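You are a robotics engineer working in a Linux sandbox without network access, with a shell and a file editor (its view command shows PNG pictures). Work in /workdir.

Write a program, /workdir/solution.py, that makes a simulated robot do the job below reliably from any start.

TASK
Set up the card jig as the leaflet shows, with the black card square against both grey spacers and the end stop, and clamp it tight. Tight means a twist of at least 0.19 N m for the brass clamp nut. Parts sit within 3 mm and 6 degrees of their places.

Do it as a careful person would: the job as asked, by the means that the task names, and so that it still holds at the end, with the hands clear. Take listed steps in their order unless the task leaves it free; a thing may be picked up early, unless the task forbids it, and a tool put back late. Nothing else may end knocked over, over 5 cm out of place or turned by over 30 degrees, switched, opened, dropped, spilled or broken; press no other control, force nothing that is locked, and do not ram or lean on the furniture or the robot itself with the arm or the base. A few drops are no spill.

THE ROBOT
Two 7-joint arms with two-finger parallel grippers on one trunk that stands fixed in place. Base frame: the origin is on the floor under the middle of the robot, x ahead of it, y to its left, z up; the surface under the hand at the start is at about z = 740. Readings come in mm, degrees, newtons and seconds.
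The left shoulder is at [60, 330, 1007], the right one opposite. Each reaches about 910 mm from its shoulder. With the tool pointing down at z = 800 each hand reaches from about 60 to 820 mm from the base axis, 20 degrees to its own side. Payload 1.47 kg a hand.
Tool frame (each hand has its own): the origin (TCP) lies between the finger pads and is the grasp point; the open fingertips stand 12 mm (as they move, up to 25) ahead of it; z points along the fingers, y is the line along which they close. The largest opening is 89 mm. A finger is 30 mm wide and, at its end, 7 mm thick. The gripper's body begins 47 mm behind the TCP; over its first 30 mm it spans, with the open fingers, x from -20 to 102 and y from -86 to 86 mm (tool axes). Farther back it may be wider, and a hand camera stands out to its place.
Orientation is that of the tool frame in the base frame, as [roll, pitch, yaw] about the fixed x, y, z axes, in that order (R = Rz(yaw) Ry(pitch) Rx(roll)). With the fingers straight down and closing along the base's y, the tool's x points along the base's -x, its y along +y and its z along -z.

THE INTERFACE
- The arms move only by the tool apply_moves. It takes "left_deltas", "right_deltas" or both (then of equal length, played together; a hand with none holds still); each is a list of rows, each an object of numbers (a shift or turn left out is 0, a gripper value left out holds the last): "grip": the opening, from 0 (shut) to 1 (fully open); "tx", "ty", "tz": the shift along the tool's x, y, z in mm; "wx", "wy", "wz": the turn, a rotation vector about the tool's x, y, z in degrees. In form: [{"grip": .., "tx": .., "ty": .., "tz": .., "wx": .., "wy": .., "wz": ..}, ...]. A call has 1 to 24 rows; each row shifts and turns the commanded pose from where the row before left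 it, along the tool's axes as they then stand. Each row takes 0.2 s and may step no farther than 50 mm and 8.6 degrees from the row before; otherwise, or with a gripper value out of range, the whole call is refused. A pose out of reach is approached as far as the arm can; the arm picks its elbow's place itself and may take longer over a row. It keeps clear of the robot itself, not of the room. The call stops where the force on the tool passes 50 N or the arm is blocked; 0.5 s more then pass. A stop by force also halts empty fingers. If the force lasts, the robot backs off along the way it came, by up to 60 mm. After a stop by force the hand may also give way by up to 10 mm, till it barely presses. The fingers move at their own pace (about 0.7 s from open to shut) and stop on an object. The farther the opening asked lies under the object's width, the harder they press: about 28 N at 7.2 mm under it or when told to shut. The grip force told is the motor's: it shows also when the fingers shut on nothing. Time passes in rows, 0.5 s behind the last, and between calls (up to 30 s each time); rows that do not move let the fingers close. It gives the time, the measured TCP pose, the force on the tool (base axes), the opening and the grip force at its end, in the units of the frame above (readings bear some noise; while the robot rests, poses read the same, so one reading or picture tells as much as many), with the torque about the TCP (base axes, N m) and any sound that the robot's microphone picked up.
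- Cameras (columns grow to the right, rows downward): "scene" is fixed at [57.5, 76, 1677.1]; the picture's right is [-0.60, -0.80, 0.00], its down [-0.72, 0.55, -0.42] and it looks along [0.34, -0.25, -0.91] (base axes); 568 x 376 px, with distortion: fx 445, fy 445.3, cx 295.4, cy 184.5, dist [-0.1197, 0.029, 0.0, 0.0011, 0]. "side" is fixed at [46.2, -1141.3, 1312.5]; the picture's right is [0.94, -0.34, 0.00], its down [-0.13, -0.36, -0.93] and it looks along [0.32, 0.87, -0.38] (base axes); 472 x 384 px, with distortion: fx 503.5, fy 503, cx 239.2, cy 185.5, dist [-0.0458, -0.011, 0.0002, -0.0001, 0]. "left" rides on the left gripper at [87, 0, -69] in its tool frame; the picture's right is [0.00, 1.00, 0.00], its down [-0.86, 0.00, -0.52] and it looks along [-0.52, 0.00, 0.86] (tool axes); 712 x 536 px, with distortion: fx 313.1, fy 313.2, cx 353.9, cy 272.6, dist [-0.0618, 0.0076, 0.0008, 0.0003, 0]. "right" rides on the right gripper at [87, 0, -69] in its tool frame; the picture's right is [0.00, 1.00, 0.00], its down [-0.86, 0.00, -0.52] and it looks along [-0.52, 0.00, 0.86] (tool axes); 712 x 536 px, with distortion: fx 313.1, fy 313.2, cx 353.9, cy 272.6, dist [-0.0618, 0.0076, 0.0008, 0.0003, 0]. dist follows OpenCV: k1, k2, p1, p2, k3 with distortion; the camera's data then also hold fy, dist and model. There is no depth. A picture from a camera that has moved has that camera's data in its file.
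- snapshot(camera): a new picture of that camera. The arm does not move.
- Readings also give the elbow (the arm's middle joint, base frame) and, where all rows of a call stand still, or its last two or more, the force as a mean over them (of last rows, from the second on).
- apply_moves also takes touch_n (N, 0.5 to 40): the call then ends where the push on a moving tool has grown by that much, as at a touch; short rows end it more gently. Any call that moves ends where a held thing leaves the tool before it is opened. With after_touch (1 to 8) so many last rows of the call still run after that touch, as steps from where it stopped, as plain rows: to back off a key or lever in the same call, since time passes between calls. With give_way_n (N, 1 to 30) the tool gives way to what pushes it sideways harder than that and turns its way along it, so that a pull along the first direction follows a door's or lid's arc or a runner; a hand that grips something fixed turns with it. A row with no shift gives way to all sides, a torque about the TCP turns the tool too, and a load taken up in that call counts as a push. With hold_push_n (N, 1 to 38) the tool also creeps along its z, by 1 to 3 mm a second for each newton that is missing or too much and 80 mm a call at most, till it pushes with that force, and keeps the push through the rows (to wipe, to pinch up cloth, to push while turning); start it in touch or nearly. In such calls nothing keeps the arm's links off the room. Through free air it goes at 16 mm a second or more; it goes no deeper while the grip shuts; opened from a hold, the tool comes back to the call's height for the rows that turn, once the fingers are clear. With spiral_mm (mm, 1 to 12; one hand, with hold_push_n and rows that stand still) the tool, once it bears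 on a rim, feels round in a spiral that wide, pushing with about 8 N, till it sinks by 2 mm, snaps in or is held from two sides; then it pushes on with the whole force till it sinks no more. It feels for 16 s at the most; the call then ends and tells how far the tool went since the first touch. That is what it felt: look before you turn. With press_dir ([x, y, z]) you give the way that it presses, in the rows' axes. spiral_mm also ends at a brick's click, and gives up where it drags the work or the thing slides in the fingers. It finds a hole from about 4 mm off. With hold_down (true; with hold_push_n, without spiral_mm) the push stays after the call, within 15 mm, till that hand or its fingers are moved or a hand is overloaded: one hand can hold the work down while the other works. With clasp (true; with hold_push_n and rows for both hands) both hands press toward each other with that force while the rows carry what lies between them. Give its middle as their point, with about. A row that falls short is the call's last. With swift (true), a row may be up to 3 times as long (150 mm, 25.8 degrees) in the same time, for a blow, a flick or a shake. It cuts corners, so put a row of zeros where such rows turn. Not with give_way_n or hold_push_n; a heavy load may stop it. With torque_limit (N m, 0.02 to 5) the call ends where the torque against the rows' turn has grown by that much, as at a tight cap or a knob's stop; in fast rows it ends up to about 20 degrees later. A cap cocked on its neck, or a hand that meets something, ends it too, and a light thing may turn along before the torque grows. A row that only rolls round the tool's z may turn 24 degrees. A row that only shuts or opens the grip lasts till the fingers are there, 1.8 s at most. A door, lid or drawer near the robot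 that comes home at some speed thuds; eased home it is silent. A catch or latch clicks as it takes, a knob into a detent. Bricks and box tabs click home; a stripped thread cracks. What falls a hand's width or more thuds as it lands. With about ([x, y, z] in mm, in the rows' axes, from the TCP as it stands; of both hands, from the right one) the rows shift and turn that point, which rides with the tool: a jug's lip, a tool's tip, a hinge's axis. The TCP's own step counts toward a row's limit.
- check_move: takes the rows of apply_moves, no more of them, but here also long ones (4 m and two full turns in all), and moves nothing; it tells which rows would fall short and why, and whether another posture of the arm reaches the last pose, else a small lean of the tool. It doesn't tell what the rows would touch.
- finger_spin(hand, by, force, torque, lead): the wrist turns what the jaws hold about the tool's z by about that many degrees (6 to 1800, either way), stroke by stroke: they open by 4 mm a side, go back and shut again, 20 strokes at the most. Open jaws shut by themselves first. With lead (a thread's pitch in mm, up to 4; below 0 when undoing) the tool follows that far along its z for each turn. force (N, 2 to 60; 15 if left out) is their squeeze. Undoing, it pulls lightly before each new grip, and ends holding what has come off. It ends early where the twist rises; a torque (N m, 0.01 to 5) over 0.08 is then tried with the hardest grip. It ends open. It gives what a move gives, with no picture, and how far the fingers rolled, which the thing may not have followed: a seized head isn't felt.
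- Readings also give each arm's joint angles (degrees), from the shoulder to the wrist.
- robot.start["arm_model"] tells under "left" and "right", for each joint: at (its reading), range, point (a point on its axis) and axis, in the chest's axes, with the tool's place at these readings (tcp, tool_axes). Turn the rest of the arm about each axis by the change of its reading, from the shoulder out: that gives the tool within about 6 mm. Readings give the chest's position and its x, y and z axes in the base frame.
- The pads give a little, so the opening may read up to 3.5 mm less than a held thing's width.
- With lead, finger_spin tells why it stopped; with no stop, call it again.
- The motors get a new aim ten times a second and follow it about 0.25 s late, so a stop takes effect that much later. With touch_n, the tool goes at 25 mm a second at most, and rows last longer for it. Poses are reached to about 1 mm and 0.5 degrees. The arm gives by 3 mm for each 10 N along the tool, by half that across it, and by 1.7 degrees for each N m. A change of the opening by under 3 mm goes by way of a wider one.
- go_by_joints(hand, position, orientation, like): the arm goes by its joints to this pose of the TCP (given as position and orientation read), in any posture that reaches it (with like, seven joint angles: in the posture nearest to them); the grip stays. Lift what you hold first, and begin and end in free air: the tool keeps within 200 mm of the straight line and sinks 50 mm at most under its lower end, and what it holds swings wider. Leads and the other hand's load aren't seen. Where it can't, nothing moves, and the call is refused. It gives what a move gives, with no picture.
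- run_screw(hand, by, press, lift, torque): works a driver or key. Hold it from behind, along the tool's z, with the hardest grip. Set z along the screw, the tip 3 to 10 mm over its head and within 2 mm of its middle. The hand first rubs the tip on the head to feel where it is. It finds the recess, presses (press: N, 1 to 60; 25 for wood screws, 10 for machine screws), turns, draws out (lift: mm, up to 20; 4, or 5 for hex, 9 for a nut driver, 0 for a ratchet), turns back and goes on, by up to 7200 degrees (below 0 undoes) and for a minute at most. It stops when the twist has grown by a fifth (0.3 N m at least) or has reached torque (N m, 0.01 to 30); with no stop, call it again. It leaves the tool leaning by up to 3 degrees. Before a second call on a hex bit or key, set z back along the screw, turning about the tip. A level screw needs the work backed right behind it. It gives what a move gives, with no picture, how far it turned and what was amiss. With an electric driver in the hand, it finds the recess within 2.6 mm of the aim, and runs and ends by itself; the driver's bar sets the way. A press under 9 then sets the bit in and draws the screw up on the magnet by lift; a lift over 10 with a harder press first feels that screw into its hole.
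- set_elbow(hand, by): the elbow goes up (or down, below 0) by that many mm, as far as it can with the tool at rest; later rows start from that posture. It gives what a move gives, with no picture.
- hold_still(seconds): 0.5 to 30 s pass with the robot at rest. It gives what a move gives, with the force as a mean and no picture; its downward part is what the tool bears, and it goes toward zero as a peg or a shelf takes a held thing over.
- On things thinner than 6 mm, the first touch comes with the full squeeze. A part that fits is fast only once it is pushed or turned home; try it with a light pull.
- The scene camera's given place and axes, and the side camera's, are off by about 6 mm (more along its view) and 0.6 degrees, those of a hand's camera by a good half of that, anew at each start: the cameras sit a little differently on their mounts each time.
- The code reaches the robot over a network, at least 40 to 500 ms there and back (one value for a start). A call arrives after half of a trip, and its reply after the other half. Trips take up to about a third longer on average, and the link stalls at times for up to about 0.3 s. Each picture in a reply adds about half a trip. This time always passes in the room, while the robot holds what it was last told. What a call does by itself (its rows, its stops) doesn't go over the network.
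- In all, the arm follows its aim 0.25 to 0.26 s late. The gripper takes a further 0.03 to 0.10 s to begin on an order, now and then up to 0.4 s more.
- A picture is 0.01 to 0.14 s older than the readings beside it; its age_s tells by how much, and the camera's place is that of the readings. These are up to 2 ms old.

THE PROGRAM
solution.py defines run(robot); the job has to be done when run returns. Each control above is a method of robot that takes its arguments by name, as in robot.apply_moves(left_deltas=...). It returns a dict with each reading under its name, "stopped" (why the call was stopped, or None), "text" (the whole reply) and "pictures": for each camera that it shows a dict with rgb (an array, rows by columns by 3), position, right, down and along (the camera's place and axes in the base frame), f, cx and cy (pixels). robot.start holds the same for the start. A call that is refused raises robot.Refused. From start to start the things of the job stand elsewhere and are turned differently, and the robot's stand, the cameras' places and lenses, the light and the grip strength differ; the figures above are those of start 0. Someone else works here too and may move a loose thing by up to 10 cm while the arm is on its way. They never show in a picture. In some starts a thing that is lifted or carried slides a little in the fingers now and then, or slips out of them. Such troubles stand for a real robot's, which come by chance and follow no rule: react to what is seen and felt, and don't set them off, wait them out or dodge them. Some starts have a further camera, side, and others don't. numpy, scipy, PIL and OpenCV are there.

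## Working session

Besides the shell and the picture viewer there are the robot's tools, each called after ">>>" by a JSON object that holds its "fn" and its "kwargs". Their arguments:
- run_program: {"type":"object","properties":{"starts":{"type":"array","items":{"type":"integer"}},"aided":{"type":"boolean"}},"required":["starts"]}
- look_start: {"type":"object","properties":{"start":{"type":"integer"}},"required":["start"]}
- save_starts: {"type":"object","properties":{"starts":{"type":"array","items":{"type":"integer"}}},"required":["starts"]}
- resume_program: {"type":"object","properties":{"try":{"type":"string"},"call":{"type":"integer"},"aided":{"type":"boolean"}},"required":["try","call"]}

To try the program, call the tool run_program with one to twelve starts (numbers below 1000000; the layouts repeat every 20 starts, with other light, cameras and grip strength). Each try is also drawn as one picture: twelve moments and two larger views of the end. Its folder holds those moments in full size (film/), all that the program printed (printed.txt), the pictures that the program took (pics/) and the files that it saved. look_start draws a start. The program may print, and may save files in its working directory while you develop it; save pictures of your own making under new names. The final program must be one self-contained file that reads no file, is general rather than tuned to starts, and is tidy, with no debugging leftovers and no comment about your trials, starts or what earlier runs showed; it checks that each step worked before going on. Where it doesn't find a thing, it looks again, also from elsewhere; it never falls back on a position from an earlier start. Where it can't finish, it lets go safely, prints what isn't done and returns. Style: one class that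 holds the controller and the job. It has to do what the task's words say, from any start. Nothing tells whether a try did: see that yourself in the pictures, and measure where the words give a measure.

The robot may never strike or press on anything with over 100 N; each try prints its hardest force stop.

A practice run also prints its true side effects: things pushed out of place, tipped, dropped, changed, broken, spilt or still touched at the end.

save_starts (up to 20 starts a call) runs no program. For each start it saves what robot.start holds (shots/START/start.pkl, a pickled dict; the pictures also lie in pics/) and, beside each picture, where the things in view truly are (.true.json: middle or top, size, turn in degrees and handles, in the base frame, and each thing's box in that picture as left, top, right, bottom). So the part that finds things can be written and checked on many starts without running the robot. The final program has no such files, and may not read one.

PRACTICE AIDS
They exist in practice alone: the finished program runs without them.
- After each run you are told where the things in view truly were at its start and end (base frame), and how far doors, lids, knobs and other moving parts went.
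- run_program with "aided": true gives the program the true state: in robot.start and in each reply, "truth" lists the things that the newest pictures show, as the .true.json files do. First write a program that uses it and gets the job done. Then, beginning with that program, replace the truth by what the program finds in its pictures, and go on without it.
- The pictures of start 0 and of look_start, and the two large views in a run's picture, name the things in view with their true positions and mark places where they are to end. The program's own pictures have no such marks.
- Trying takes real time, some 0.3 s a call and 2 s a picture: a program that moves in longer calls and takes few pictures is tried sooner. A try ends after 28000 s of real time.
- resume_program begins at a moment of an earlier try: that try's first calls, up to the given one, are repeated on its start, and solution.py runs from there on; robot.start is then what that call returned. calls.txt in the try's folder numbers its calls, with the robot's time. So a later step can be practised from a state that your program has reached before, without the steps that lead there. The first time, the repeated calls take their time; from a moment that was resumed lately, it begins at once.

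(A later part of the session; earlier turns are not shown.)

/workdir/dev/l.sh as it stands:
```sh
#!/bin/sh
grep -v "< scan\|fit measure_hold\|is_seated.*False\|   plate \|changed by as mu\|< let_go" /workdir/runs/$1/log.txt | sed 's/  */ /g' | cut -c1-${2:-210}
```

```bash
cd /workdir && cat src/b_vision.py src/c_detect.py
```

```text
# ---------------------------------------------------------------------------------- pictures

FAINT_EDGE = 0.35


def make_view(picture, camera, blind=()):
    """A picture with its camera's pose. blind lists the solids that stand in the camera's way."""
    image = cv2.GaussianBlur(picture['rgb'].astype(np.float32), (0, 0), 0.6)
    return SimpleNamespace(
        image=image, camera=camera, blind=list(blind), dist=np.array(picture['dist'], float),
        focal=np.array([picture['f'], picture['fy']]), centre=np.array([picture['cx'], picture['cy']]))


def reframed(view, matrix):
    """The same view in another frame, into which the matrix leads."""
    return SimpleNamespace(**{**vars(view), 'camera': matrix @ view.camera, 'blind': placed(matrix, view.blind)})


def behind(view, solids):
    """The same view with more solids in the camera's way."""
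    return SimpleNamespace(**{**vars(view), 'blind': view.blind + list(solids)})


def project(view, points):
    local = (points - view.camera[:3, 3]) @ view.camera[:3, :3]
    x, y = np.moveaxis(local[..., :2] / np.maximum(local[..., 2:], 1e-3), -1, 0)
    k1, k2, p1, p2, k3 = view.dist
    r2 = np.minimum(x * x + y * y, 3.0)
    radial = 1 + r2 * (k1 + r2 * (k2 + r2 * k3))
    bent = np.stack([x * radial + 2 * p1 * x * y + p2 * (r2 + 2 * x * x),
                     y * radial + 2 * p2 * x * y + p1 * (r2 + 2 * y * y)], -1)
    return bent * view.focal + view.centre


def sample(view, pixels):
    pixels = np.clip(pixels, -10, 5000).astype(np.float32)
    return cv2.remap(view.image, pixels[..., 0], pixels[..., 1], cv2.INTER_CUBIC, borderMode=cv2.BORDER_REPLICATE)


def colours_at(view, points):
    return sample(view, project(view, points)[None])[0]


def in_sight(view, points):
    flat = points.reshape(-1, 3)
    pixels = project(view, flat)
    inside = ((pixels > 4) & (pixels < np.array(view.image.shape[1::-1]) - 5)).all(1)
    return (inside & ~hidden(flat, view.camera[:3, 3], view.blind)).reshape(points.shape[:-1])


def find_edges(view, points, directions, reach):
    """Search the picture across model edges, up to reach pixels to each side. Gives the pixels of
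    the edges found, their normals and their contrast, which is 1 or more for a clear edge."""
    pixels = project(view, points)
    along = project(view, points + 0.1 * directions) - pixels
    along /= norm(along, axis=1, keepdims=True) + 1e-9
    normals = along[:, ::-1] * (-1, 1)
    offsets = np.arange(-reach - 1, reach + 1.01, 0.5)
    lines = pixels[:, None] + offsets[:, None] * normals[:, None]
    profile = sum(sample(view, lines + shift * along[:, None]) for shift in (-1, 0, 1)) / 3
    change = profile[:, 2:] - profile[:, :-2]
    contrast = norm(2 * change - change.mean(-1, keepdims=True), axis=-1)
    before, middle, after = contrast[:, :-2], contrast[:, 1:-1], contrast[:, 2:]
    peaks = np.sqrt(middle) * ((middle > before) & (middle >= after)) * np.exp(-0.5 * (offsets[2:-2] / reach) ** 2)
    best = np.arange(len(pixels)), peaks.argmax(1)
    curve = np.minimum(before[best] - 2 * middle[best] + after[best], -1e-6)
    offset = offsets[2:-2][best[1]] + 0.25 * np.clip((before[best] - after[best]) / curve, -1, 1)
    clear = 7 + 0.08 * profile[:, 2:-2][best].mean(-1)
    return pixels + offset[:, None] * normals, normals, middle[best] * (peaks[best] > 0) / clear


def showing(part, matrix, view):
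    """The rows of the part's edges that the view shows."""
    edges = part.edges
    eye = apply(inverse(matrix), view.camera[:3, 3])
    sight = eye - edges[:, :3]
    one, other = ((sight * edges[:, i:i + 3]).sum(1) / norm(sight, axis=1) for i in (6, 9))
    edges = edges[np.where(edges[:, 12] > 0, np.maximum(one, other) > edges[:, 12], one * other < 0)]
    if not part.symmetric:
        edges = edges[~hidden(edges[:, :3], eye, [(frame, half - 0.3, False) for frame, half, _ in part.solids])]
    return edges[in_sight(view, apply(matrix, edges[:, :3]))]


def evidence(part, matrix, view):
    """For each edge sample that the view should show: how well the picture bears it out, from 0
    to 1, and the direction in which it faces in the picture."""
    edges = showing(part, matrix, view)
    if not len(edges):
        return np.zeros(0), np.zeros(0)
    points = apply(matrix, edges[:, :3])
    pixels, normals, contrast = find_edges(view, points, edges[:, 3:6] @ matrix[:3, :3].T, 1.5)
    near = np.abs(((project(view, points) - pixels) * normals).sum(1)) < 0.9
    outward = normals * np.sign(((pixels - project(view, matrix[:3, 3])) * normals).sum(1))[:, None]
    return near * np.minimum(contrast, 1) ** 2, np.arctan2(outward[:, 1], outward[:, 0])


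def fit_part(part, guess, views, spread, reaches=(6, 4, 2.5, 1.5), axes=None):
    """Fit the part's edges to the views. spread says how far the pose may be expected to lie from
    the guess, as shifts along and turns about the given axes (those of the views' frame if none).
    Gives the pose and its support: the share of the part's edges that the pictures bear out."""
    pivot = pose(guess[:3, 3])
    if axes is not None:
        pivot[:3, :3] = axes[:3, :3]
    rest = inverse(pivot) @ guess
    step, prior = np.zeros(6), 1 / np.array(spread, float) ** 2
    for reach in reaches:
        matrix = pivot @ nudge(step) @ rest
        matches = []
        for view in views:
            edges = showing(part, matrix, view)
            if len(edges):
                pixels, normals, contrast = find_edges(
                    view, apply(matrix, edges[:, :3]), edges[:, 3:6] @ matrix[:3, :3].T, reach)
                good = contrast > FAINT_EDGE
                matches.append((view, edges[good, :3], pixels[good], normals[good]))
        if sum(len(match[1]) for match in matches) < 15:
            return guess, 0.0

        def misses(trial):
            moved = pivot @ nudge(trial) @ rest
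            return np.concatenate([((project(view, apply(moved, points)) - pixels) * normals).sum(1)
                                   for view, points, pixels, normals in matches])

        for _ in range(4):
            miss = misses(step)
            slope = np.stack([(misses(step + 0.01 * unit) - miss) / 0.01 for unit in np.eye(6)], 1)
            weight = 1 / (1 + (miss / max(0.4, reach / 4)) ** 2)
            step -= np.linalg.solve((slope.T * weight) @ slope + np.diag(prior),
                                    (slope.T * weight) @ miss + prior * step)
    matrix = pivot @ nudge(step) @ rest
    borne_out = np.concatenate([evidence(part, matrix, view)[0] for view in views])
    return matrix, borne_out.sum() / max(len(borne_out), 20)


def fit_resting(part, guess, views, floors):
    """Fit a loose part: as lying squarely on one of the floors, unless the views show that it leans."""
    free, support = fit_part(part, guess, views, (4, 4, 3, 3, 3, 4))
    rest = nearest_rest(part, free)
    yaw = step_of(free @ inverse(rest))[5]
    level = pose((*free[:2, 3], floor_under(free[None, :3, 3], floors)[0]), yaw) @ rest
    level, level_support = fit_part(part, level, views, (4, 4, 0.2, 0.05, 0.05, 4))
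    return (level, level_support) if level_support > support - 0.07 else (free, support)


def plate_outline(eye):
    """Points and directions along those sides of the plate whose top edge stands against the board."""
    corners = np.c_[rectangle(*PLATE_SIZE), np.full(4, -0.2)]
    rows = []
    for start, end in zip(corners, np.roll(corners, -1, axis=0)):
        if np.cross(end - start, eye - start)[2] > -1000:
            rows += edge(start, end, (0, 0, 1), (0, 0, 1), margin=6)[::2]
    return np.array(rows)[:, :3], np.array(rows)[:, 3:6]


def woodiness(view, jig):
    """The view with an image that is zero on the grey plate, however it is lit, and high on wood."""
    spots = apply(jig, [(x, y, 0) for x in range(-55, 56, 5) for y in range(-70, 71, 5)])
    colours = colours_at(view, spots[in_sight(view, spots)])
    ratio = np.median(colours[:, 0] / np.maximum(colours[:, 2], 1))
    warm = view.image[..., 0] - ratio * view.image[..., 2]
    return SimpleNamespace(**{**vars(view), 'image': np.dstack([warm + 100] * 3)})


def fit_plate(views, jig, calibrating=False):
    """Fit the plate's pose to views of it and, when calibrating from several sides, the hand
    camera's place on its mount. Gives the correction to the mount, the plate's pose and the share
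    of the plate's edges that the pictures bear out."""
    views = [woodiness(view, jig) for view in views]
    cameras = [view.camera for view in views]
    spread = np.array([4, 4, 6, 0.5, 0.5, 0.5, 30, 30, 2, 10, 0.5] if calibrating else
                      [0.01] * 6 + [3, 3, 0.3, 2, 0.1])
    values = np.zeros(11)       # the mount's shift and turn, the plate's shift and yaw, the edges' bias

    def arrange(trial):
        for view, camera in zip(views, cameras):
            view.camera = camera @ nudge(trial[:6])
        return jig @ pose(trial[6:9], trial[9])

    for reach in (16, 10, 6, 3, 2):
        plate, matches, count = arrange(values), [], 0
        for view in views:
            points, directions = plate_outline(apply(inverse(plate), view.camera[:3, 3]))
            seen = in_sight(view, apply(plate, points))
            pixels, normals, contrast = find_edges(view, apply(plate, points), directions @ plate[:3, :3].T, reach)
            good = seen & (contrast > FAINT_EDGE)
            matches.append((view, points[good], pixels[good], normals[good]))
            count += seen.sum()

        def misses(trial):
            moved = arrange(trial)
            return np.concatenate([((project(view, apply(moved, points)) - pixels) * normals).sum(1) + trial[10]
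                                   for view, points, pixels, normals in matches] + [trial / spread])

        values = least_squares(misses, values, loss='cauchy', f_scale=max(0.4, reach / 5)).x
    return nudge(values[:6]), arrange(values), np.sum(np.abs(misses(values)[:-11]) < 1) / max(count, 1)


def leaflet_frame(foot, lean, yaw):
    """The leaflet's frame: x points out of its back, z up along it."""
    return pose((foot, 0, TABLE_TOP), yaw) @ pose(pitch=lean)


def find_leaflet(views):
    """Find the leaflet's plane as the one on which the other views show the same print as the
    first. Gives the solids that the hands have to keep out of."""
    grid = np.array([[(0, y, z) for y in range(-150, 151, 2)] for z in range(12, 100, 2)], float)

    def agreement(values):
        points = apply(leaflet_frame(*values), grid)
        seen = [in_sight(view, points) for view in views]
        prints = [cv2.GaussianBlur(sample(view, project(view, points)).mean(-1), (0, 0), 1) for view in views]
        shared = [(seen[0] & other_seen, other) for other_seen, other in zip(seen[1:], prints[1:])]
        likeness = [np.corrcoef(prints[0][both], other[both])[0, 1] for both, other in shared if both.sum() > 600]
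        return np.nan_to_num(np.mean(likeness)) if likeness else 0.0

    start = max(((foot, 30.0, 0.0) for foot in range(110, 260, 4)), key=agreement)
    simplex = np.vstack([start, start + np.diag([4.0, 3.0, 2.0])])
    best = minimize(lambda values: (values - start) ** 2 @ (0, 0.001, 0.004) - agreement(values), start,
                    method='Nelder-Mead', options={'initial_simplex': simplex, 'xatol': 0.2, 'fatol': 1e-3})
    frame = leaflet_frame(*best.x) if -best.fun > 0.6 else leaflet_frame(135, 30, 0)    # as near as it can stand
    return placed(frame, [block((-4, -215, -10), (200, 210, 320))])

# ---------------------------------------------------------------------------------- finding things

def fixed_view(picture):
    """A view in the base frame, from the camera's place as the robot gives it."""
    camera = pose(picture['position'])
    camera[:3, :3] = np.array([picture['right'], picture['down'], picture['along']]).T
    return make_view(picture, camera)


def ground_grid(low, high, z, pitch):
    """Points on a level plane; rows go along y and columns along x."""
    x, y = np.meshgrid(np.arange(low[0], high[0], pitch), np.arange(low[1], high[1], pitch))
    return np.dstack([x, y, np.full_like(x, z)])


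def spot_plate(view):
    """Look for the grey plate on the wooden board. Gives a score up to 1 and the plate's pose."""
    grid = ground_grid((150, -550), (900, 450), PLATE_HEIGHT, 3.0)
    image = sample(view, project(view, grid))
    warmth = ((image[..., 0] - image[..., 2]) / (image.sum(-1) + 60)).astype(np.float32)
    seen = in_sight(view, grid).astype(np.float32)
    patch = ground_grid((-126, -126), (127, 127), 0, 3.0)
    best = 0.0, np.eye(4)
    for yaw in range(-40, 41, 4):
        out = (np.abs(apply(pose(yaw=-yaw), patch)[..., :2]) - np.array(PLATE_SIZE) / 2).max(-1)
        inner, rim = (out < -2).astype(np.float32), ((out > 2) & (out < 14)).astype(np.float32)
        means, spread, share = [], 0.0, 1.0
        for mask in (inner, rim):
            count = np.maximum(cv2.filter2D(seen, -1, mask, borderType=cv2.BORDER_CONSTANT), 1)
            mean, square = (cv2.filter2D(seen * warmth ** power, -1, mask, borderType=cv2.BORDER_CONSTANT) / count
                            for power in (1, 2))
            means.append(mean)
            spread = spread + np.maximum(square - mean ** 2, 0)
            share = np.minimum(share, count / mask.sum())
        step = np.maximum(means[1] - means[0], 0)
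        score = step ** 2 / (step ** 2 + 2 * spread + 0.002) * (share > 0.85)
        top = np.unravel_index(score.argmax(), score.shape)
        if score[top] > best[0]:
            best = score[top], pose(grid[top], yaw)
    return best


def find_white(view):
    """The colour that white takes in this camera, judged by the wood round the plate."""
    points = ground_grid((-100, -190), (85, 185), BOARD_TOP, 4.0).reshape(-1, 3)
    points = points[(floor_under(points, SURFACES + [PLATE]) == BOARD_TOP) & in_sight(view, points)]
    return np.median(colours_at(view, points), axis=0) / (0.94, 0.84, 0.68)


def has_colour(colours, name):
    """Which of the colours, given as shares of white, go by this name. Brass and the
    glossy card may shine white."""
    red, green, blue = np.moveaxis(colours, -1, 0)
    light = colours.mean(-1)
    warm, greenish = (red - blue) / (light + 0.15), (green - (red + blue) / 2) / (light + 0.15)
    plain = (np.abs(warm + 0.02) < 0.15) & (np.abs(greenish) < 0.1)
    return {'blue': warm < -0.5,
            'yellow': (warm > 0.5) & (greenish > 0.2),
            'brass': ((warm > 0.05) & (greenish > -0.02) & (light > 0.15)) | (light > 0.95),
            'black': (colours.max(-1) < 0.3) | plain,
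            'white': plain & (light > 0.6),
            'grey': plain & (light > 0.3)}[name]


MAP_LEVEL, MAP_PITCH = -4.0, 1.5


def aim_of(view):
    """The middle of what a hand camera sees of the bench, past the fingers."""
    eye, sight = view.camera[:3, 3], view.camera[:3, :3] @ (0, -0.15, 1)
    return (eye + sight * (MAP_LEVEL - eye[2]) / sight[2])[:2]


def make_map(view, white, reach):
    """The view as seen from straight above, within reach of the point that it looks at. It holds
    the colours, the places near dark spots, and the edges' directions as doubled angles."""
    eye, middle = view.camera[:3, 3], aim_of(view)
    grid = ground_grid(middle - reach, middle + reach, MAP_LEVEL, MAP_PITCH)
    seen = in_sight(view, grid)
    colours = (sample(view, project(view, grid)) / white).astype(np.float32)
    light = colours.max(-1)
    dark = (light < 0.65 * cv2.morphologyEx(light, cv2.MORPH_CLOSE, np.ones((9, 9)))) | (light < 0.2) | ~seen
    tones = np.sqrt(np.maximum(colours, 0) + 0.02)
    tones = 2 * tones - tones.mean(-1, keepdims=True)
    doubled = -((cv2.Sobel(tones, -1, 1, 0) + 1j * cv2.Sobel(tones, -1, 0, 1)) ** 2).sum(-1)
    doubled = doubled / (np.abs(doubled) + 0.1) * seen
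    field = cv2.GaussianBlur(doubled.real, (0, 0), 1) + 1j * cv2.GaussianBlur(doubled.imag, (0, 0), 1)
    return SimpleNamespace(eye=eye, white=white, grid=grid, seen=seen, colours=colours, field=field,
                           dark=cv2.dilate(dark.astype(np.uint8), np.ones((3, 3))) > 0)


def map_cells(chart, places, points):
    """The map's rows and columns in which the points show, once shifted to each of the places."""
    x, y, z = ((places[:, i, None] - chart.eye[i]).astype(np.float32) + points[:, i].astype(np.float32)
               for i in range(3))
    scale = np.float32((MAP_LEVEL - chart.eye[2]) / MAP_PITCH) / z
    corner = ((chart.eye - chart.grid[0, 0]) / MAP_PITCH + 0.5).astype(np.float32)
    return (np.clip(y * scale + corner[1], 0, chart.seen.shape[0] - 1).astype(int),
            np.clip(x * scale + corner[0], 0, chart.seen.shape[1] - 1).astype(int))


def edge_match(chart, part, matrix, places):
    """How well the map follows the part's edges and holes, with its pose shifted to each place."""
    scores = np.zeros(len(places))
    holes = np.array([(x, 0, part.size[2] / 2) for x in part.holes if matrix[2, 2] > 0.8]).reshape(-1, 3)
    likely = chart.dark[map_cells(chart, places, apply(matrix, holes))].all(1)
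    places, edges = places[likely], part.edges[::3]
    points = apply(matrix, edges[:, :3])
    along, one, other = (edges[:, i:i + 3] @ matrix[:3, :3].T for i in (3, 6, 9))
    sight = chart.eye - places
    one, other = (sight @ normal.T > (points * normal).sum(1) for normal in (one, other))
    shown = (one != other) | (one & (edges[:, 12] > 0))
    slant = (sight[:, :2] @ (1, 1j) / sight[:, 2]).astype(np.complex64)
    along = (along[:, :2] @ (1, 1j)).astype(np.complex64) - slant[:, None] * along[:, 2].astype(np.float32)
    length = np.abs(along) + 1e-6
    agreement = (chart.field[map_cells(chart, places, points)] * along.conj() ** 2).real / length
    scores[likely] = (agreement * shown).sum(1) / (length * shown).sum(1)
    return scores


def likeness(part, matrix, view, white):
    """How much the view looks like the part at this pose, from 0 to 1. Its edges, its colour, its
    holes and each of its sides all have to be there; the sides the more so where no hole shows."""
    if in_sight(view, apply(matrix, part.edges[:, :3])).mean() < 0.75:
        return 0.0
    borne_out, facing = evidence(part, matrix, view)
    frame, half, _ = part.solids[0]
    body = apply(matrix @ frame, np.array(list(product((-0.6, -0.3, 0.3, 0.6), repeat=3))) * half)
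    marks = [borne_out.mean(), has_colour(colours_at(view, body) / white, part.colour).mean() + 0.4]
    holes = part.holes if matrix[2, 2] > 0.8 else ()
    for x in holes:
        spots = apply(matrix, np.c_[np.vstack([(x, 0), circle(6.5, 8, x)]), np.full(9, part.size[2] / 2)])
        light = colours_at(view, spots).mean(-1)
        marks.append(1.4 - light[0] / max(np.median(light[1:]), 1))
    for angle in np.arange(8) * np.pi / 4:
        side = borne_out[np.cos(facing - angle) > 0.6]
        marks.append((side.mean() if len(side) > 2 else 0.3) + (0.5 if holes else 0.2))
    return min(marks)


def spot(part, rests, chart, view, floors, taken):
    """Find the parts of this kind that lie on the floors in one of the given ways, but not inside
    the taken solids. Gives their poses."""
    coloured = cv2.blur((has_colour(chart.colours, part.colour) & chart.seen).astype(np.float32),
                        (int(part.size[1] / MAP_PITCH) | 1,) * 2)
    busy = cv2.blur(np.abs(chart.field), (int(1.2 * part.size[0] / MAP_PITCH) | 1,) * 2)
    places = chart.grid[::2, ::2][((coloured > 0.35) & (busy > 0.08))[::2, ::2]]
    places[:, 2] = floor_under(places, floors)
    places = places[np.isfinite(places[:, 2])]
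    rise = places[:, 2:] + part.size[2] / 2 - MAP_LEVEL
    places[:, :2] += (chart.eye[:2] - places[:, :2]) * rise / (chart.eye[2] - MAP_LEVEL)
    places = places[clearance(places + (0, 0, part.size[2] / 2), taken) > 0]
    fits = []
    for rest in rests if len(places) else ():
        spin = 1 if part.is_round and tilt(rest) < 1 else 180 if part.symmetric and tilt(rest) % 90 < 1 else 360
        yaws = range(0, spin, 10)
        scores = np.array([edge_match(chart, part, pose(yaw=yaw) @ rest, places) for yaw in yaws])
        best = scores.max(0)
        for _ in range(5):
            top = best.argmax()
            if best[top] < 0.22:
                break
            guess = pose(places[top], yaws[scores[:, top].argmax()]) @ rest
            square, _ = fit_part(part, guess, [view], (4, 4, 2, 0.3, 0.3, 6))
            fits.append((likeness(part, square, view, chart.white) + 0.03, square))
            for _ in range(2):
                guess, _ = fit_part(part, guess, [view], (4, 4, 3, 6, 6, 6))
            fits.append((likeness(part, guess, view, chart.white), guess))
            best[norm(places - places[top], axis=1) < 8] = 0
    found = []
    for mark, matrix in sorted(fits, key=lambda fit: -fit[0]):
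        if mark > 0.7 and not inside(part, matrix, taken) and not any(
                same_place(part, matrix, other) for other in found):
            found.append(matrix)
    return found


def survey(parts, sought, view, white, reach, floors, taken):
    """Find loose parts of these kinds in a view, as (part, pose). Pale parts that lean or lie on
    their side take long to find: of those, only the kind that is sought is looked for in that way."""
    chart = make_map(view, white, reach)
    found = []
    for part in sorted(parts, key=lambda part: -part.size[0]):
        rests = part.rests[:1]
        if part in (sought, RISER, CLAMP):
            leans = [(0, 22)] if part.is_round else [(0, 15), (15, 0)]
            rests = part.rests + [pose((0, 0, 4), 0, *lean) @ part.rests[0] for lean in leans]
        others = [solid for other, matrix in found for solid in placed(matrix, other.solids)]
        found += [(part, matrix) for matrix in spot(part, rests, chart, behind(view, others), floors, taken + others)]
    return found
```

```bash
cd /workdir && cat dev/hook_log.py; cat dev/common.py; ls runs
```

```text
# ---- dev logging
import pickle as _pk, inspect as _ins, time as _time
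np.set_printoptions(suppress=True, precision=1, linewidth=220)
_LOG = []; _J = []
_OUT = open('log.txt', 'w'); _print = print; _LAST = ['']
def print(*a):
    _print(*a, file=_OUT, flush=True)
    if not str(a[0]).startswith(('[', '  ')) and 'is in its place' not in str(a[0]): _print(*a)
_PN = {'end stop': STOP, 'toe clamp': CLAMP, 'brass clamp nut': NUT, 'riser block': RISER, 'metal card': CARD, 'grey spacer': SPACER}
def _f(x):
    if isinstance(x, Part): return x.name
    if isinstance(x, np.ndarray) and x.shape == (4, 4):
        return str(np.r_[x[:3, 3], Rotation.from_matrix(x[:3, :3]).as_euler('xyz', degrees=True)])
    if isinstance(x, SimpleNamespace):
        if hasattr(x, 'image'): return 'view'
        if hasattr(x, 'seat'): return 'step ' + x.part.name
        return '{' + ' '.join(f'{k}={_f(v)}' for k, v in vars(x).items()) + '}'
    if isinstance(x, (float, np.floating)): return f'{x:.2f}'
    if isinstance(x, (list, tuple)):
        return '(' + ', '.join(_f(v) for v in x[:8]) + (f'..{len(x)}' if len(x) > 8 else '') + ')'
    return str(x)
def _say(*a):
    j = _J[0]
    print(f"[{j.state['time_s']:.0f} c{j.robot.n}]", *[_f(x) for x in a])
class _Spy:
    def __init__(s, r): s._r = r; s.n = 0; s.start = r.start; s.Refused = r.Refused; s.truth = r.start.get('truth')
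    def __getattr__(s, k):
        f = getattr(s._r, k)
        def g(**kw):
            r = f(**kw); s.n += 1
            if k == 'snapshot': s.truth = r.get('truth'); s.pic = r['pictures'][kw['camera']]
            else:
                if k == 'go_by_joints': print('      call', s.n, k, kw['hand'], _J[0].state[kw['hand'] + '_joint angles'], '->', r[kw['hand'] + '_joint angles'])
                extra = {a: (b[:70] if isinstance(b, str) else b) for a, b in r.items() if not a.startswith(("stopped in", 'left', 'right', 'chest', 'truth', 'text', 'time', 'pictures')) and b}
                extra.update({a: b for a, b in r.items() if 'short' in a})
                if extra:
                    h = _J[0].active or 'right'
                    print(f'      call {s.n} {k}', [f.function for f in _ins.stack()[2:5]], extra, 'F', r[h + '_contact_force'], 'w', r[h + '_width'])
            return r
        return g
_look = CardJig.look
def _look2(self, hand):
    v = _look(self, hand)
    _LOG.append(dict(hand=hand, call=self.robot.n, by=[f.function for f in _ins.stack()[1:5]], pic=self.robot.pic, truth=self.robot.truth, tool=self.tool(hand), jig=self.bench[hand].copy(),
                     mount=self.mount[hand].copy(), w=self.opening(hand), cal=hand in self.white, nseated=len(self.seated),
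                     plate=self.plate.copy(), load=(self.load.part.name, self.load.held.copy()) if self.load else None))
    return v
CardJig.look = _look2
def _wrap(name, args=slice(0, 0), pre=False, post=None):
    f = getattr(CardJig, name)
    def g(self, *a, **k):
        if pre: _say('>', name, *a[args])
        r = f(self, *a, **k)
        _say('<', name, *(() if pre else a[args]), '->', r, *(post(self, *a) if post else ()))
        return r
    setattr(CardJig, name, g)
_wrap('plan', slice(0, 2)); _wrap('inspect', slice(0, 2)); _wrap('take', post=lambda s, h, *a: ('held', h.held, 'w', s.opening(h.hand)))
_wrap('measure_hold', post=lambda s, v: (s.load.held, 'pic', len(_LOG) - 1)); _wrap('let_go'); _wrap('push_on_pins', post=lambda s, st: (s.tool(s.load.hand) @ s.load.held,))
_wrap('lay_card', post=lambda s, st: (s.tool(s.load.hand) @ s.load.held,)); _wrap('rearrange', slice(0, 2), True); _wrap('give_up_hold', pre=True)
_wrap('scan', post=lambda s, *a: ('pic', len(_LOG) - 1, [(p.name[-6:], m[:3, 3]) for p, m in s.loose]))
_wrap('is_seated', slice(0, 2)); _wrap('tighten', post=lambda s: (s.seated[-1],))
_travel = CardJig.travel
def _travel2(self, hand, goal, opening=None):
    r = _travel(self, hand, goal, opening)
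    if not r: _say('!! travel failed', hand, goal, 'at', self.tool(hand), self.state[hand + '_joint angles'], 'stretch', self.stretch(hand, goal), 'wrist', self.wrist_turn(hand, goal))
    return r
CardJig.travel = _travel2
_fit = fit_part
def fit_part(part, guess, views, *a, **k):
    m, s = _fit(part, guess, views, *a, **k)
    fr = _ins.currentframe().f_back; by = fr.f_code.co_name
    if by.startswith('<'): by = fr.f_back.f_code.co_name
    if by in ('take', 'place', 'square_card', 'measure_hold', 'tighten', 'confirm'): _say('   fit', by, part, m, s, 'moved', step_of(inverse(guess) @ m), 'pic', len(_LOG) - 1)
    return m, s
_gaps = card_gaps
def card_gaps(*a):
    r = _gaps(*a); _say('   gaps', r); return r
_cal = fit_plate
def fit_plate(*a, **k):
    r = _cal(*a, **k); _say('   calibrate' if k else '   plate', r if k else r[1:]); return r
_leaf = find_leaflet
def find_leaflet(*a):
    r = _leaf(*a); _say('   leaflet', r[0][0]); return r
def _summary(job):
    return f'SUMMARY seated {len(job.seated)} plate {_f(job.plate)}'
def run(robot):
    job = CardJig(_Spy(robot)); _J.append(job); t0 = _time.time()
    try: job.run()
    finally:
        _say('end; real', _time.time() - t0, 'cpu', _time.process_time(), 'pictures', len(_LOG))
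        print(_summary(job))
        _pk.dump(dict(log=_LOG, jig=job.bench, mount=job.mount, leaflet=job.leaflet), open('log.pkl', 'wb'))
import sys,pickle,time,json,glob
for f in ('a_geometry','b_vision','c_detect'): exec(open(f'/workdir/src/{f}.py').read())
np.set_printoptions(suppress=True,precision=2,linewidth=170)
PN = {'end stop': STOP, 'toe clamp': CLAMP, 'brass clamp nut': NUT, 'riser block': RISER, 'metal card': CARD, 'grey spacer': SPACER}
SURVEY=sorted(glob.glob('/workdir/runs/00[67]_start*'))
def load(run): return pickle.load(open(run+'/log.pkl','rb'))
def view_of(D,e,jig=None,mount=None):
    h=e['hand']; jig=D['jig'][h] if jig is None else jig; mount=D['mount'][h] if mount is None else mount
    tool=inverse(jig)@e['jig']@e['tool']
    return make_view(e['pic'],tool@mount,placed(tool,hand_solids(e['w'])))
def montage(ims,out,cols,sc=1.0,labels=None):
    o=[]
    for i,im in enumerate(ims):
        im=cv2.resize(np.ascontiguousarray(np.clip(im,0,255).astype(np.uint8)[::-1,::-1,::-1]),None,fx=sc,fy=sc,interpolation=cv2.INTER_CUBIC if sc>1 else cv2.INTER_AREA)
        if labels: cv2.putText(im,str(labels[i]),(5,15),0,0.5,(0,0,255),1)
        o.append(im)
    while len(o)%cols: o.append(o[0]*0)
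    cv2.imwrite(out,np.vstack([np.hstack(o[i:i+cols]) for i in range(0,len(o),cols)]))
def true_pose(part, t):
    if part is CLAMP: return pose(t['centre'], t['yaw'], -t['tilt'] if t['tilt'] < 45 else 0, 90 if t['tilt'] > 45 else 0)
    return pose(t['centre'], t['yaw'] + (90 if part in (RISER, CARD) else 0))
def crop(v,m,p,half=None,n=260,dots=True):
    half=half or p.size[0]*0.5+16
    c=project(v,m[:3,3]); d=norm(v.camera[:3,3]-m[:3,3]); r=half*313/d
    gx,gy=np.meshgrid(np.linspace(-r,r,n),np.linspace(-r,r,n))
    im=np.clip(sample(v,np.dstack([gx+c[0],gy+c[1]])),0,255).astype(np.uint8).copy()
    E=showing(p,m,v)
    if dots and len(E):
        for q,w in zip(project(v,apply(m,E[:,:3])),evidence(p,m,v)[0]):
            u=(q-c+r)/(2*r)*(n-1); cv2.circle(im,(int(u[0]+.5),int(u[1]+.5)),1,(0,255,0) if w>.5 else (255,0,0),-1)
    return im
002_start0
003_start0
004_start0
004_start12
005_start1
006_start20
006_start32
007_start22
007_start24
007_start25
007_start26
007_start31
007_start34
007_start36
007_start37
008_start40
009_start41
009_start42
009_start46
009_start52
010_start52
011_start40
012_start43
012_start44
012_start45
012_start47
012_start48
012_start51
012_start56
012_start66
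012_start72
```

```bash
cd /workdir && dev/l.sh 012_start66 230 | head -90
```

```text
 call 3 go_by_joints right [31.0, -5.7, -1.1, 109.2, -0.1, 76.5, -150.0] -> [-8.9, 3.5, 44.6, 115.2, -2.8, 62.4, -137.7]
[33 c18] calibrate ([ 5.3 1.1 2.7 -0.2 -0.1 0.2], [ 3.4 9.4 0.4 0. 0. -0.1], 1.00)
[33 c18] leaflet [325.9 -3.9 67.5 0. 29.2 -0.5]
[63 c24] < inspect riser block [113.9 49.8 -9.5] -> ([113.9 50.1 -9.5 10.2 0.5 88.5], (view, view))
[63 c24] < plan riser block [113.9 50.1 -9.5 10.2 0.5 88.5] -> {part=riser block hand=left held=[ -0. 0. 15.9 180. 0. 90. ] across=72.00 room=7 cost=10.53 target=[-2.5 7.5 6. 0. 0. 0. ]}
 call 27 go_by_joints left [49.5, -54.9, -34.5, 136.2, -27.6, 92.9, -107.3] -> [1.3, 3.0, 34.9, 115.3, -2.1, 62.3, -138.3]
[95 c42] calibrate ([ 0.5 0.3 3.4 -0.2 -0.1 0.1], [ 0. -0. -0.4 0. 0. 0. ], 1.00)
[113 c44] fit take riser block [114.9 50.2 -9.1 10.3 0.7 88.5] 0.93 moved [ 0.2 -1. 0.3 -0.1 0. 0.1] pic 12
[119 c47] < take -> True held [ -0.4 0. 15.5 179.7 -0. 90. ] w 71.90
[131 c52] < measure_hold -> True [ 0.1 0.2 16.4 179.5 0.1 90.1] pic 13
[137 c56] < push_on_pins -> True [-2.2 7. 6.1 -0.1 0.1 -0.2]
[141 c59] fit place riser block [-2.5 7.2 6.6 -0.1 0. -0.2] 1.00 moved [-0.3 0.1 0.6 0.1 -0.1 0. ] pic 14
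[141 c59] < is_seated step riser block [-2.5 7.2 6.6 -0.1 0. -0.2] -> True
The riser block is in its place.
[165 c69] < inspect grey spacer [143.2 256.3 -12.1] -> ([143.2 256.7 -12. -0. -0. -1.8], (view, view))
[165 c69] < plan grey spacer [143.2 256.7 -12. -0. -0. -1.8] -> {part=grey spacer hand=left held=[ -0. -0. 22.7 -180. 0. -165. ] across=29.00 room=7 cost=4.44 target=[25.5 49.3 8. 0. 0. 60. ]}
[175 c71] fit take grey spacer [142.8 257.2 -12.1 0. -0. -4.2] 0.92 moved [-0.2 0.2 0. 0. -0. -0. ] pic 18
[181 c75] < take -> True held [ 0. 0. 22.9 180. -0.1 -164.9] w 28.80
[185 c78] < measure_hold -> True [ -0.2 0.1 22.4 -179.9 0.3 -164.9] pic 19
[190 c80] < push_on_pins -> True [26.1 48.9 8.4 -0. 0.1 60. ]
[194 c83] fit place grey spacer [26. 48.6 8.7 0. -0. 60.1] 0.93 moved [-0.4 -0.1 0.7 0.1 -0.1 0.1] pic 20
[194 c83] < is_seated step grey spacer [26. 48.6 8.7 0. -0. 60.1] -> True
The grey spacer is in its place.
[203 c89] < inspect grey spacer [132.9 335.7 -10.7] -> ([133.2 336.4 -12. -0. 0. -1.4], (view, view))
[203 c89] < plan grey spacer [133.2 336.4 -12. -0. 0. -1.4] -> {part=grey spacer hand=left held=[ -0. 0. 22.7 180. 0. 165. ] across=29.00 room=7 cost=4.12 target=[-30.5 49.3 8. 0. 0. -60. ]}
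[225 c94] fit take grey spacer [133.2 336.4 -12. -0. 0. -1.1] 0.00 moved [ 0. 0. 0. -0. 0. -0.] pic 23
[225 c94] < take -> False held [ -0. 0. 22.7 180. 0. 165. ] w 43.00
[248 c103] < inspect grey spacer [133.2 336.4 -12. ] -> None
[264 c112] < inspect grey spacer [144. 417.5 -11.2] -> ([143.5 417.5 -11.9 0. 0. -0.1], (view, view))
[264 c112] < plan grey spacer [143.5 417.5 -11.9 0. 0. -0.1] -> {part=grey spacer hand=left held=[ -0. 0. 22.7 180. -0. -150. ] across=29.00 room=7 cost=4.31 target=[ -30.5 49.3 8. 0. 0. -105. ]}
[272 c115] fit take grey spacer [143.1 417.5 -12. 0. -0. 6.2] 0.92 moved [-0.2 -0. 0. 0. -0. 0.2] pic 29
[278 c118] < take -> True held [ 0. 0. 23.2 -180. 0. -150. ] w 28.80
[289 c123] < measure_hold -> True [ -0.6 0.1 24. -176.5 6.1 -149.8] pic 30
[295 c126] < push_on_pins -> True [ -30. 49.1 8.2 -0.2 -0.2 -105.2]
[298 c129] fit place grey spacer [ -30.5 50. 8.5 -0.1 -0.3 -105.3] 0.93 moved [-0.7 -0.7 0.5 0.1 -0.1 -0. ] pic 31
[298 c129] < is_seated step grey spacer [ -30.5 50. 8.5 -0.1 -0.3 -105.3] -> True
The grey spacer is in its place.
[321 c138] < inspect end stop [ 1.4 -118.5 -1.8] -> ([ 1.5 -118.4 -1.9 -0. 0. 145.3], (view, view))
[321 c138] < plan end stop [ 1.5 -118.4 -1.9 -0. 0. 145.3] -> {part=end stop hand=right held=[ -0. 0. 28.5 180. 0. -0. ] across=18.00 room=7 cost=115.57 target=[49.7 7.5 10. 0. 0. 90. ]}
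[321 c138] > rearrange end stop [ 1.5 -118.4 -1.9 -0. 0. 145.3]
[321 c138] < plan end stop [ 1.5 -118.4 -1.9 -0. 0. 145.3] -> {part=end stop hand=right held=[ 0. 0. 25. 180. 0. -0.] across=18.00 room=7 cost=0.35 target=[ -50. -140. 1. 0. 0. 180.]}
[332 c140] fit take end stop [ 1.5 -118.3 -1.9 -0. 0. 145.4] 0.97 moved [ 0. -0.1 0. -0. 0. 0.1] pic 34
[338 c143] < take -> True held [ 0.8 0. 24.7 -180. 0.1 -0. ] w 18.00
[342 c147] < measure_hold -> True [ 1.1 0.2 24.5 180. 0.1 0. ] pic 35
[348 c150] < rearrange -> None
[357 c156] < inspect end stop [ -49.1 -139.3 -2. ] -> ([ -47.9 -139.9 -2.5 2.6 1.1 -180. ], (view, view))
[357 c156] < plan end stop [ -47.9 -139.9 -2.5 2.6 1.1 -180. ] -> {part=end stop hand=right held=[ -0. 0. 28.5 180. 0. -0. ] across=18.00 room=7 cost=115.22 target=[49.7 7.5 10. 0. 0. 90. ]}
[357 c156] > rearrange end stop [ -47.9 -139.9 -2.5 2.6 1.1 -180. ]
[357 c156] < plan end stop [ -47.9 -139.9 -2.5 2.6 1.1 -180. ] -> {part=end stop hand=right held=[ 0. 0. 25. 180. 0. -0.] across=18.00 room=7 cost=0.00 target=[ -50. -140. 1. 0. 0. 180.]}
[367 c158] fit take end stop [ -48.4 -139.2 -2.1 -0. 0. 179.9] 0.97 moved [ 0.2 -0.1 0. -0. 0. 0. ] pic 38
[373 c161] < take -> True held [ -0.1 0. 25.5 -180. -0.1 0. ] w 18.30
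[377 c165] < measure_hold -> True [ -0.2 0.2 25.3 180. -0.5 0.1] pic 39
[383 c168] < rearrange -> None
[395 c174] < inspect end stop [ -50.3 -139.4 -2. ] -> ([ -50.3 -139.6 -1.9 -0. -0. 179.4], (view, view))
[395 c174] < plan end stop [ -50.3 -139.6 -1.9 -0. -0. 179.4] -> {part=end stop hand=right held=[ -0. 0. 28.5 180. 0. -0. ] across=18.00 room=7 cost=115.22 target=[49.7 7.5 10. 0. 0. 90. ]}
[395 c174] > rearrange end stop [ -50.3 -139.6 -1.9 -0. -0. 179.4]
[395 c174] < plan end stop [ -50.3 -139.6 -1.9 -0. -0. 179.4] -> {part=end stop hand=right held=[ 0. 0. 25. 180. 0. -0.] across=18.00 room=7 cost=0.00 target=[ -50. -140. 1. 0. 0. 180.]}
[411 c176] fit take end stop [ -50. -139.4 -1.7 -0. 0. 179.5] 0.96 moved [-0.1 -0.1 0. -0. 0. 0. ] pic 42
[417 c180] < take -> True held [ -0.2 0. 25.3 -180. 0.1 0. ] w 17.80
[421 c184] < measure_hold -> True [ 0.4 0.1 25.5 -179.9 -0.3 -0.1] pic 43
[427 c187] < rearrange -> None
[436 c193] < inspect end stop [ -50. -139.5 -2. ] -> ([ -49.8 -141.4 -1.1 10. -0.4 -179.7], (view, view))
[436 c193] < plan end stop [ -49.8 -141.4 -1.1 10. -0.4 -179.7] -> {part=end stop hand=right held=[ -0. 0. 28.5 180. 0. -0. ] across=18.00 room=7 cost=115.22 target=[49.7 7.5 10. 0. 0. 90. ]}
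[436 c193] > rearrange end stop [ -49.8 -141.4 -1.1 10. -0.4 -179.7]
[436 c193] < plan end stop [ -49.8 -141.4 -1.1 10. -0.4 -179.7] -> {part=end stop hand=right held=[ 0. 0. 25. 180. 0. -0.] across=18.00 room=7 cost=0.00 target=[ -50. -140. 1. 0. 0. 180.]}
[447 c195] fit take end stop [ -47.2 -139.8 -1.9 -0. 0. -179.8] 0.98 moved [-2.4 -0. 0. -0. 0. -0.2] pic 46
[454 c199] < take -> True held [ -0.2 0. 25.1 -180. -0.2 0. ] w 17.80
[458 c203] < measure_hold -> True [ 2.4 0.1 24.8 -180. -0.4 -0.1] pic 47
[464 c206] < rearrange -> None
[474 c212] < inspect end stop [ -52.7 -139.5 -2. ] -> ([ -52.2 -141.7 -1.7 10. 0.4 -179.7], (view, view))
[474 c212] < plan end stop [ -52.2 -141.7 -1.7 10. 0.4 -179.7] -> {part=end stop hand=right held=[ -0. 0. 28.5 180. 0. -0. ] across=18.00 room=7 cost=115.22 target=[49.7 7.5 10. 0. 0. 90. ]}
[474 c212] > rearrange end stop [ -52.2 -141.7 -1.7 10. 0.4 -179.7]
[474 c212] < plan end stop [ -52.2 -141.7 -1.7 10. 0.4 -179.7] -> {part=end stop hand=right held=[ 0. 0. 25. 180. 0. -0.] across=18.00 room=7 cost=0.00 target=[ -50. -140. 1. 0. 0. 180.]}
[487 c214] fit take end stop [ -52.1 -140.5 -1.8 -0. 0. 180. ] 0.96 moved [-0.1 0.4 0. -0. 0. -0.4] pic 50
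[493 c218] < take -> True held [ 0.3 0. 25.6 180. 0.1 -0. ] w 18.10
[497 c222] < measure_hold -> True [ 1.2 0.2 25.4 -180. 0.1 -0. ] pic 51
[503 c225] < rearrange -> None
[512 c231] < inspect end stop [ -50.3 -140.3 -2. ] -> ([ -49.8 -142.1 -2.4 9.8 0.5 -179.7], (view, view))
[512 c231] < plan end stop [ -49.8 -142.1 -2.4 9.8 0.5 -179.7] -> {part=end stop hand=right held=[ -0. 0. 28.5 180. 0. -0. ] across=18.00 room=7 cost=115.22 target=[49.7 7.5 10. 0. 0. 90. ]}
[512 c231] > rearrange end stop [ -49.8 -142.1 -2.4 9.8 0.5 -179.7]
[512 c231] < plan end stop [ -49.8 -142.1 -2.4 9.8 0.5 -179.7] -> {part=end stop hand=right held=[ 0. 0. 25. 180. 0. -0.] across=18.00 room=7 cost=0.00 target=[ -50. -140. 1. 0. 0. 180.]}
[527 c233] fit take end stop [ -49.7 -141. -1.9 -0. 0. -179.8] 0.97 moved [-0.3 0.5 0. -0. 0. -0.5] pic 54
[533 c237] < take -> True held [ 0.6 0. 24.5 180. 0.2 0. ] w 17.90
[537 c241] < measure_hold -> True [ 1.6 0.2 24.4 -180. -0.4 0. ] pic 55
[543 c244] < rearrange -> None
[553 c250] < inspect end stop [ -51.3 -139.1 -2. ] -> ([ -51. -141.3 -1.5 10.1 0. 179.9], (view, view))
[553 c250] < plan end stop [ -51. -141.3 -1.5 10.1 0. 179.9] -> {part=end stop hand=right held=[ -0. 0. 28.5 180. 0. -0. ] across=18.00 room=7 cost=115.22 target=[49.7 7.5 10. 0. 0. 90. ]}
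[553 c250] > rearrange end stop [ -51. -141.3 -1.5 10.1 0. 179.9]
[553 c250] < plan end stop [ -51. -141.3 -1.5 10.1 0. 179.9] -> {part=end stop hand=right held=[ 0. 0. 25. 180. 0. -0.] across=18.00 room=7 cost=0.00 target=[ -50. -140. 1. 0. 0. 180.]}
[567 c252] fit take end stop [ -51.3 -139.4 -2.1 -0. 0. 180. ] 0.97 moved [ 0.3 -0.2 0. -0. 0. 0.1] pic 58
```

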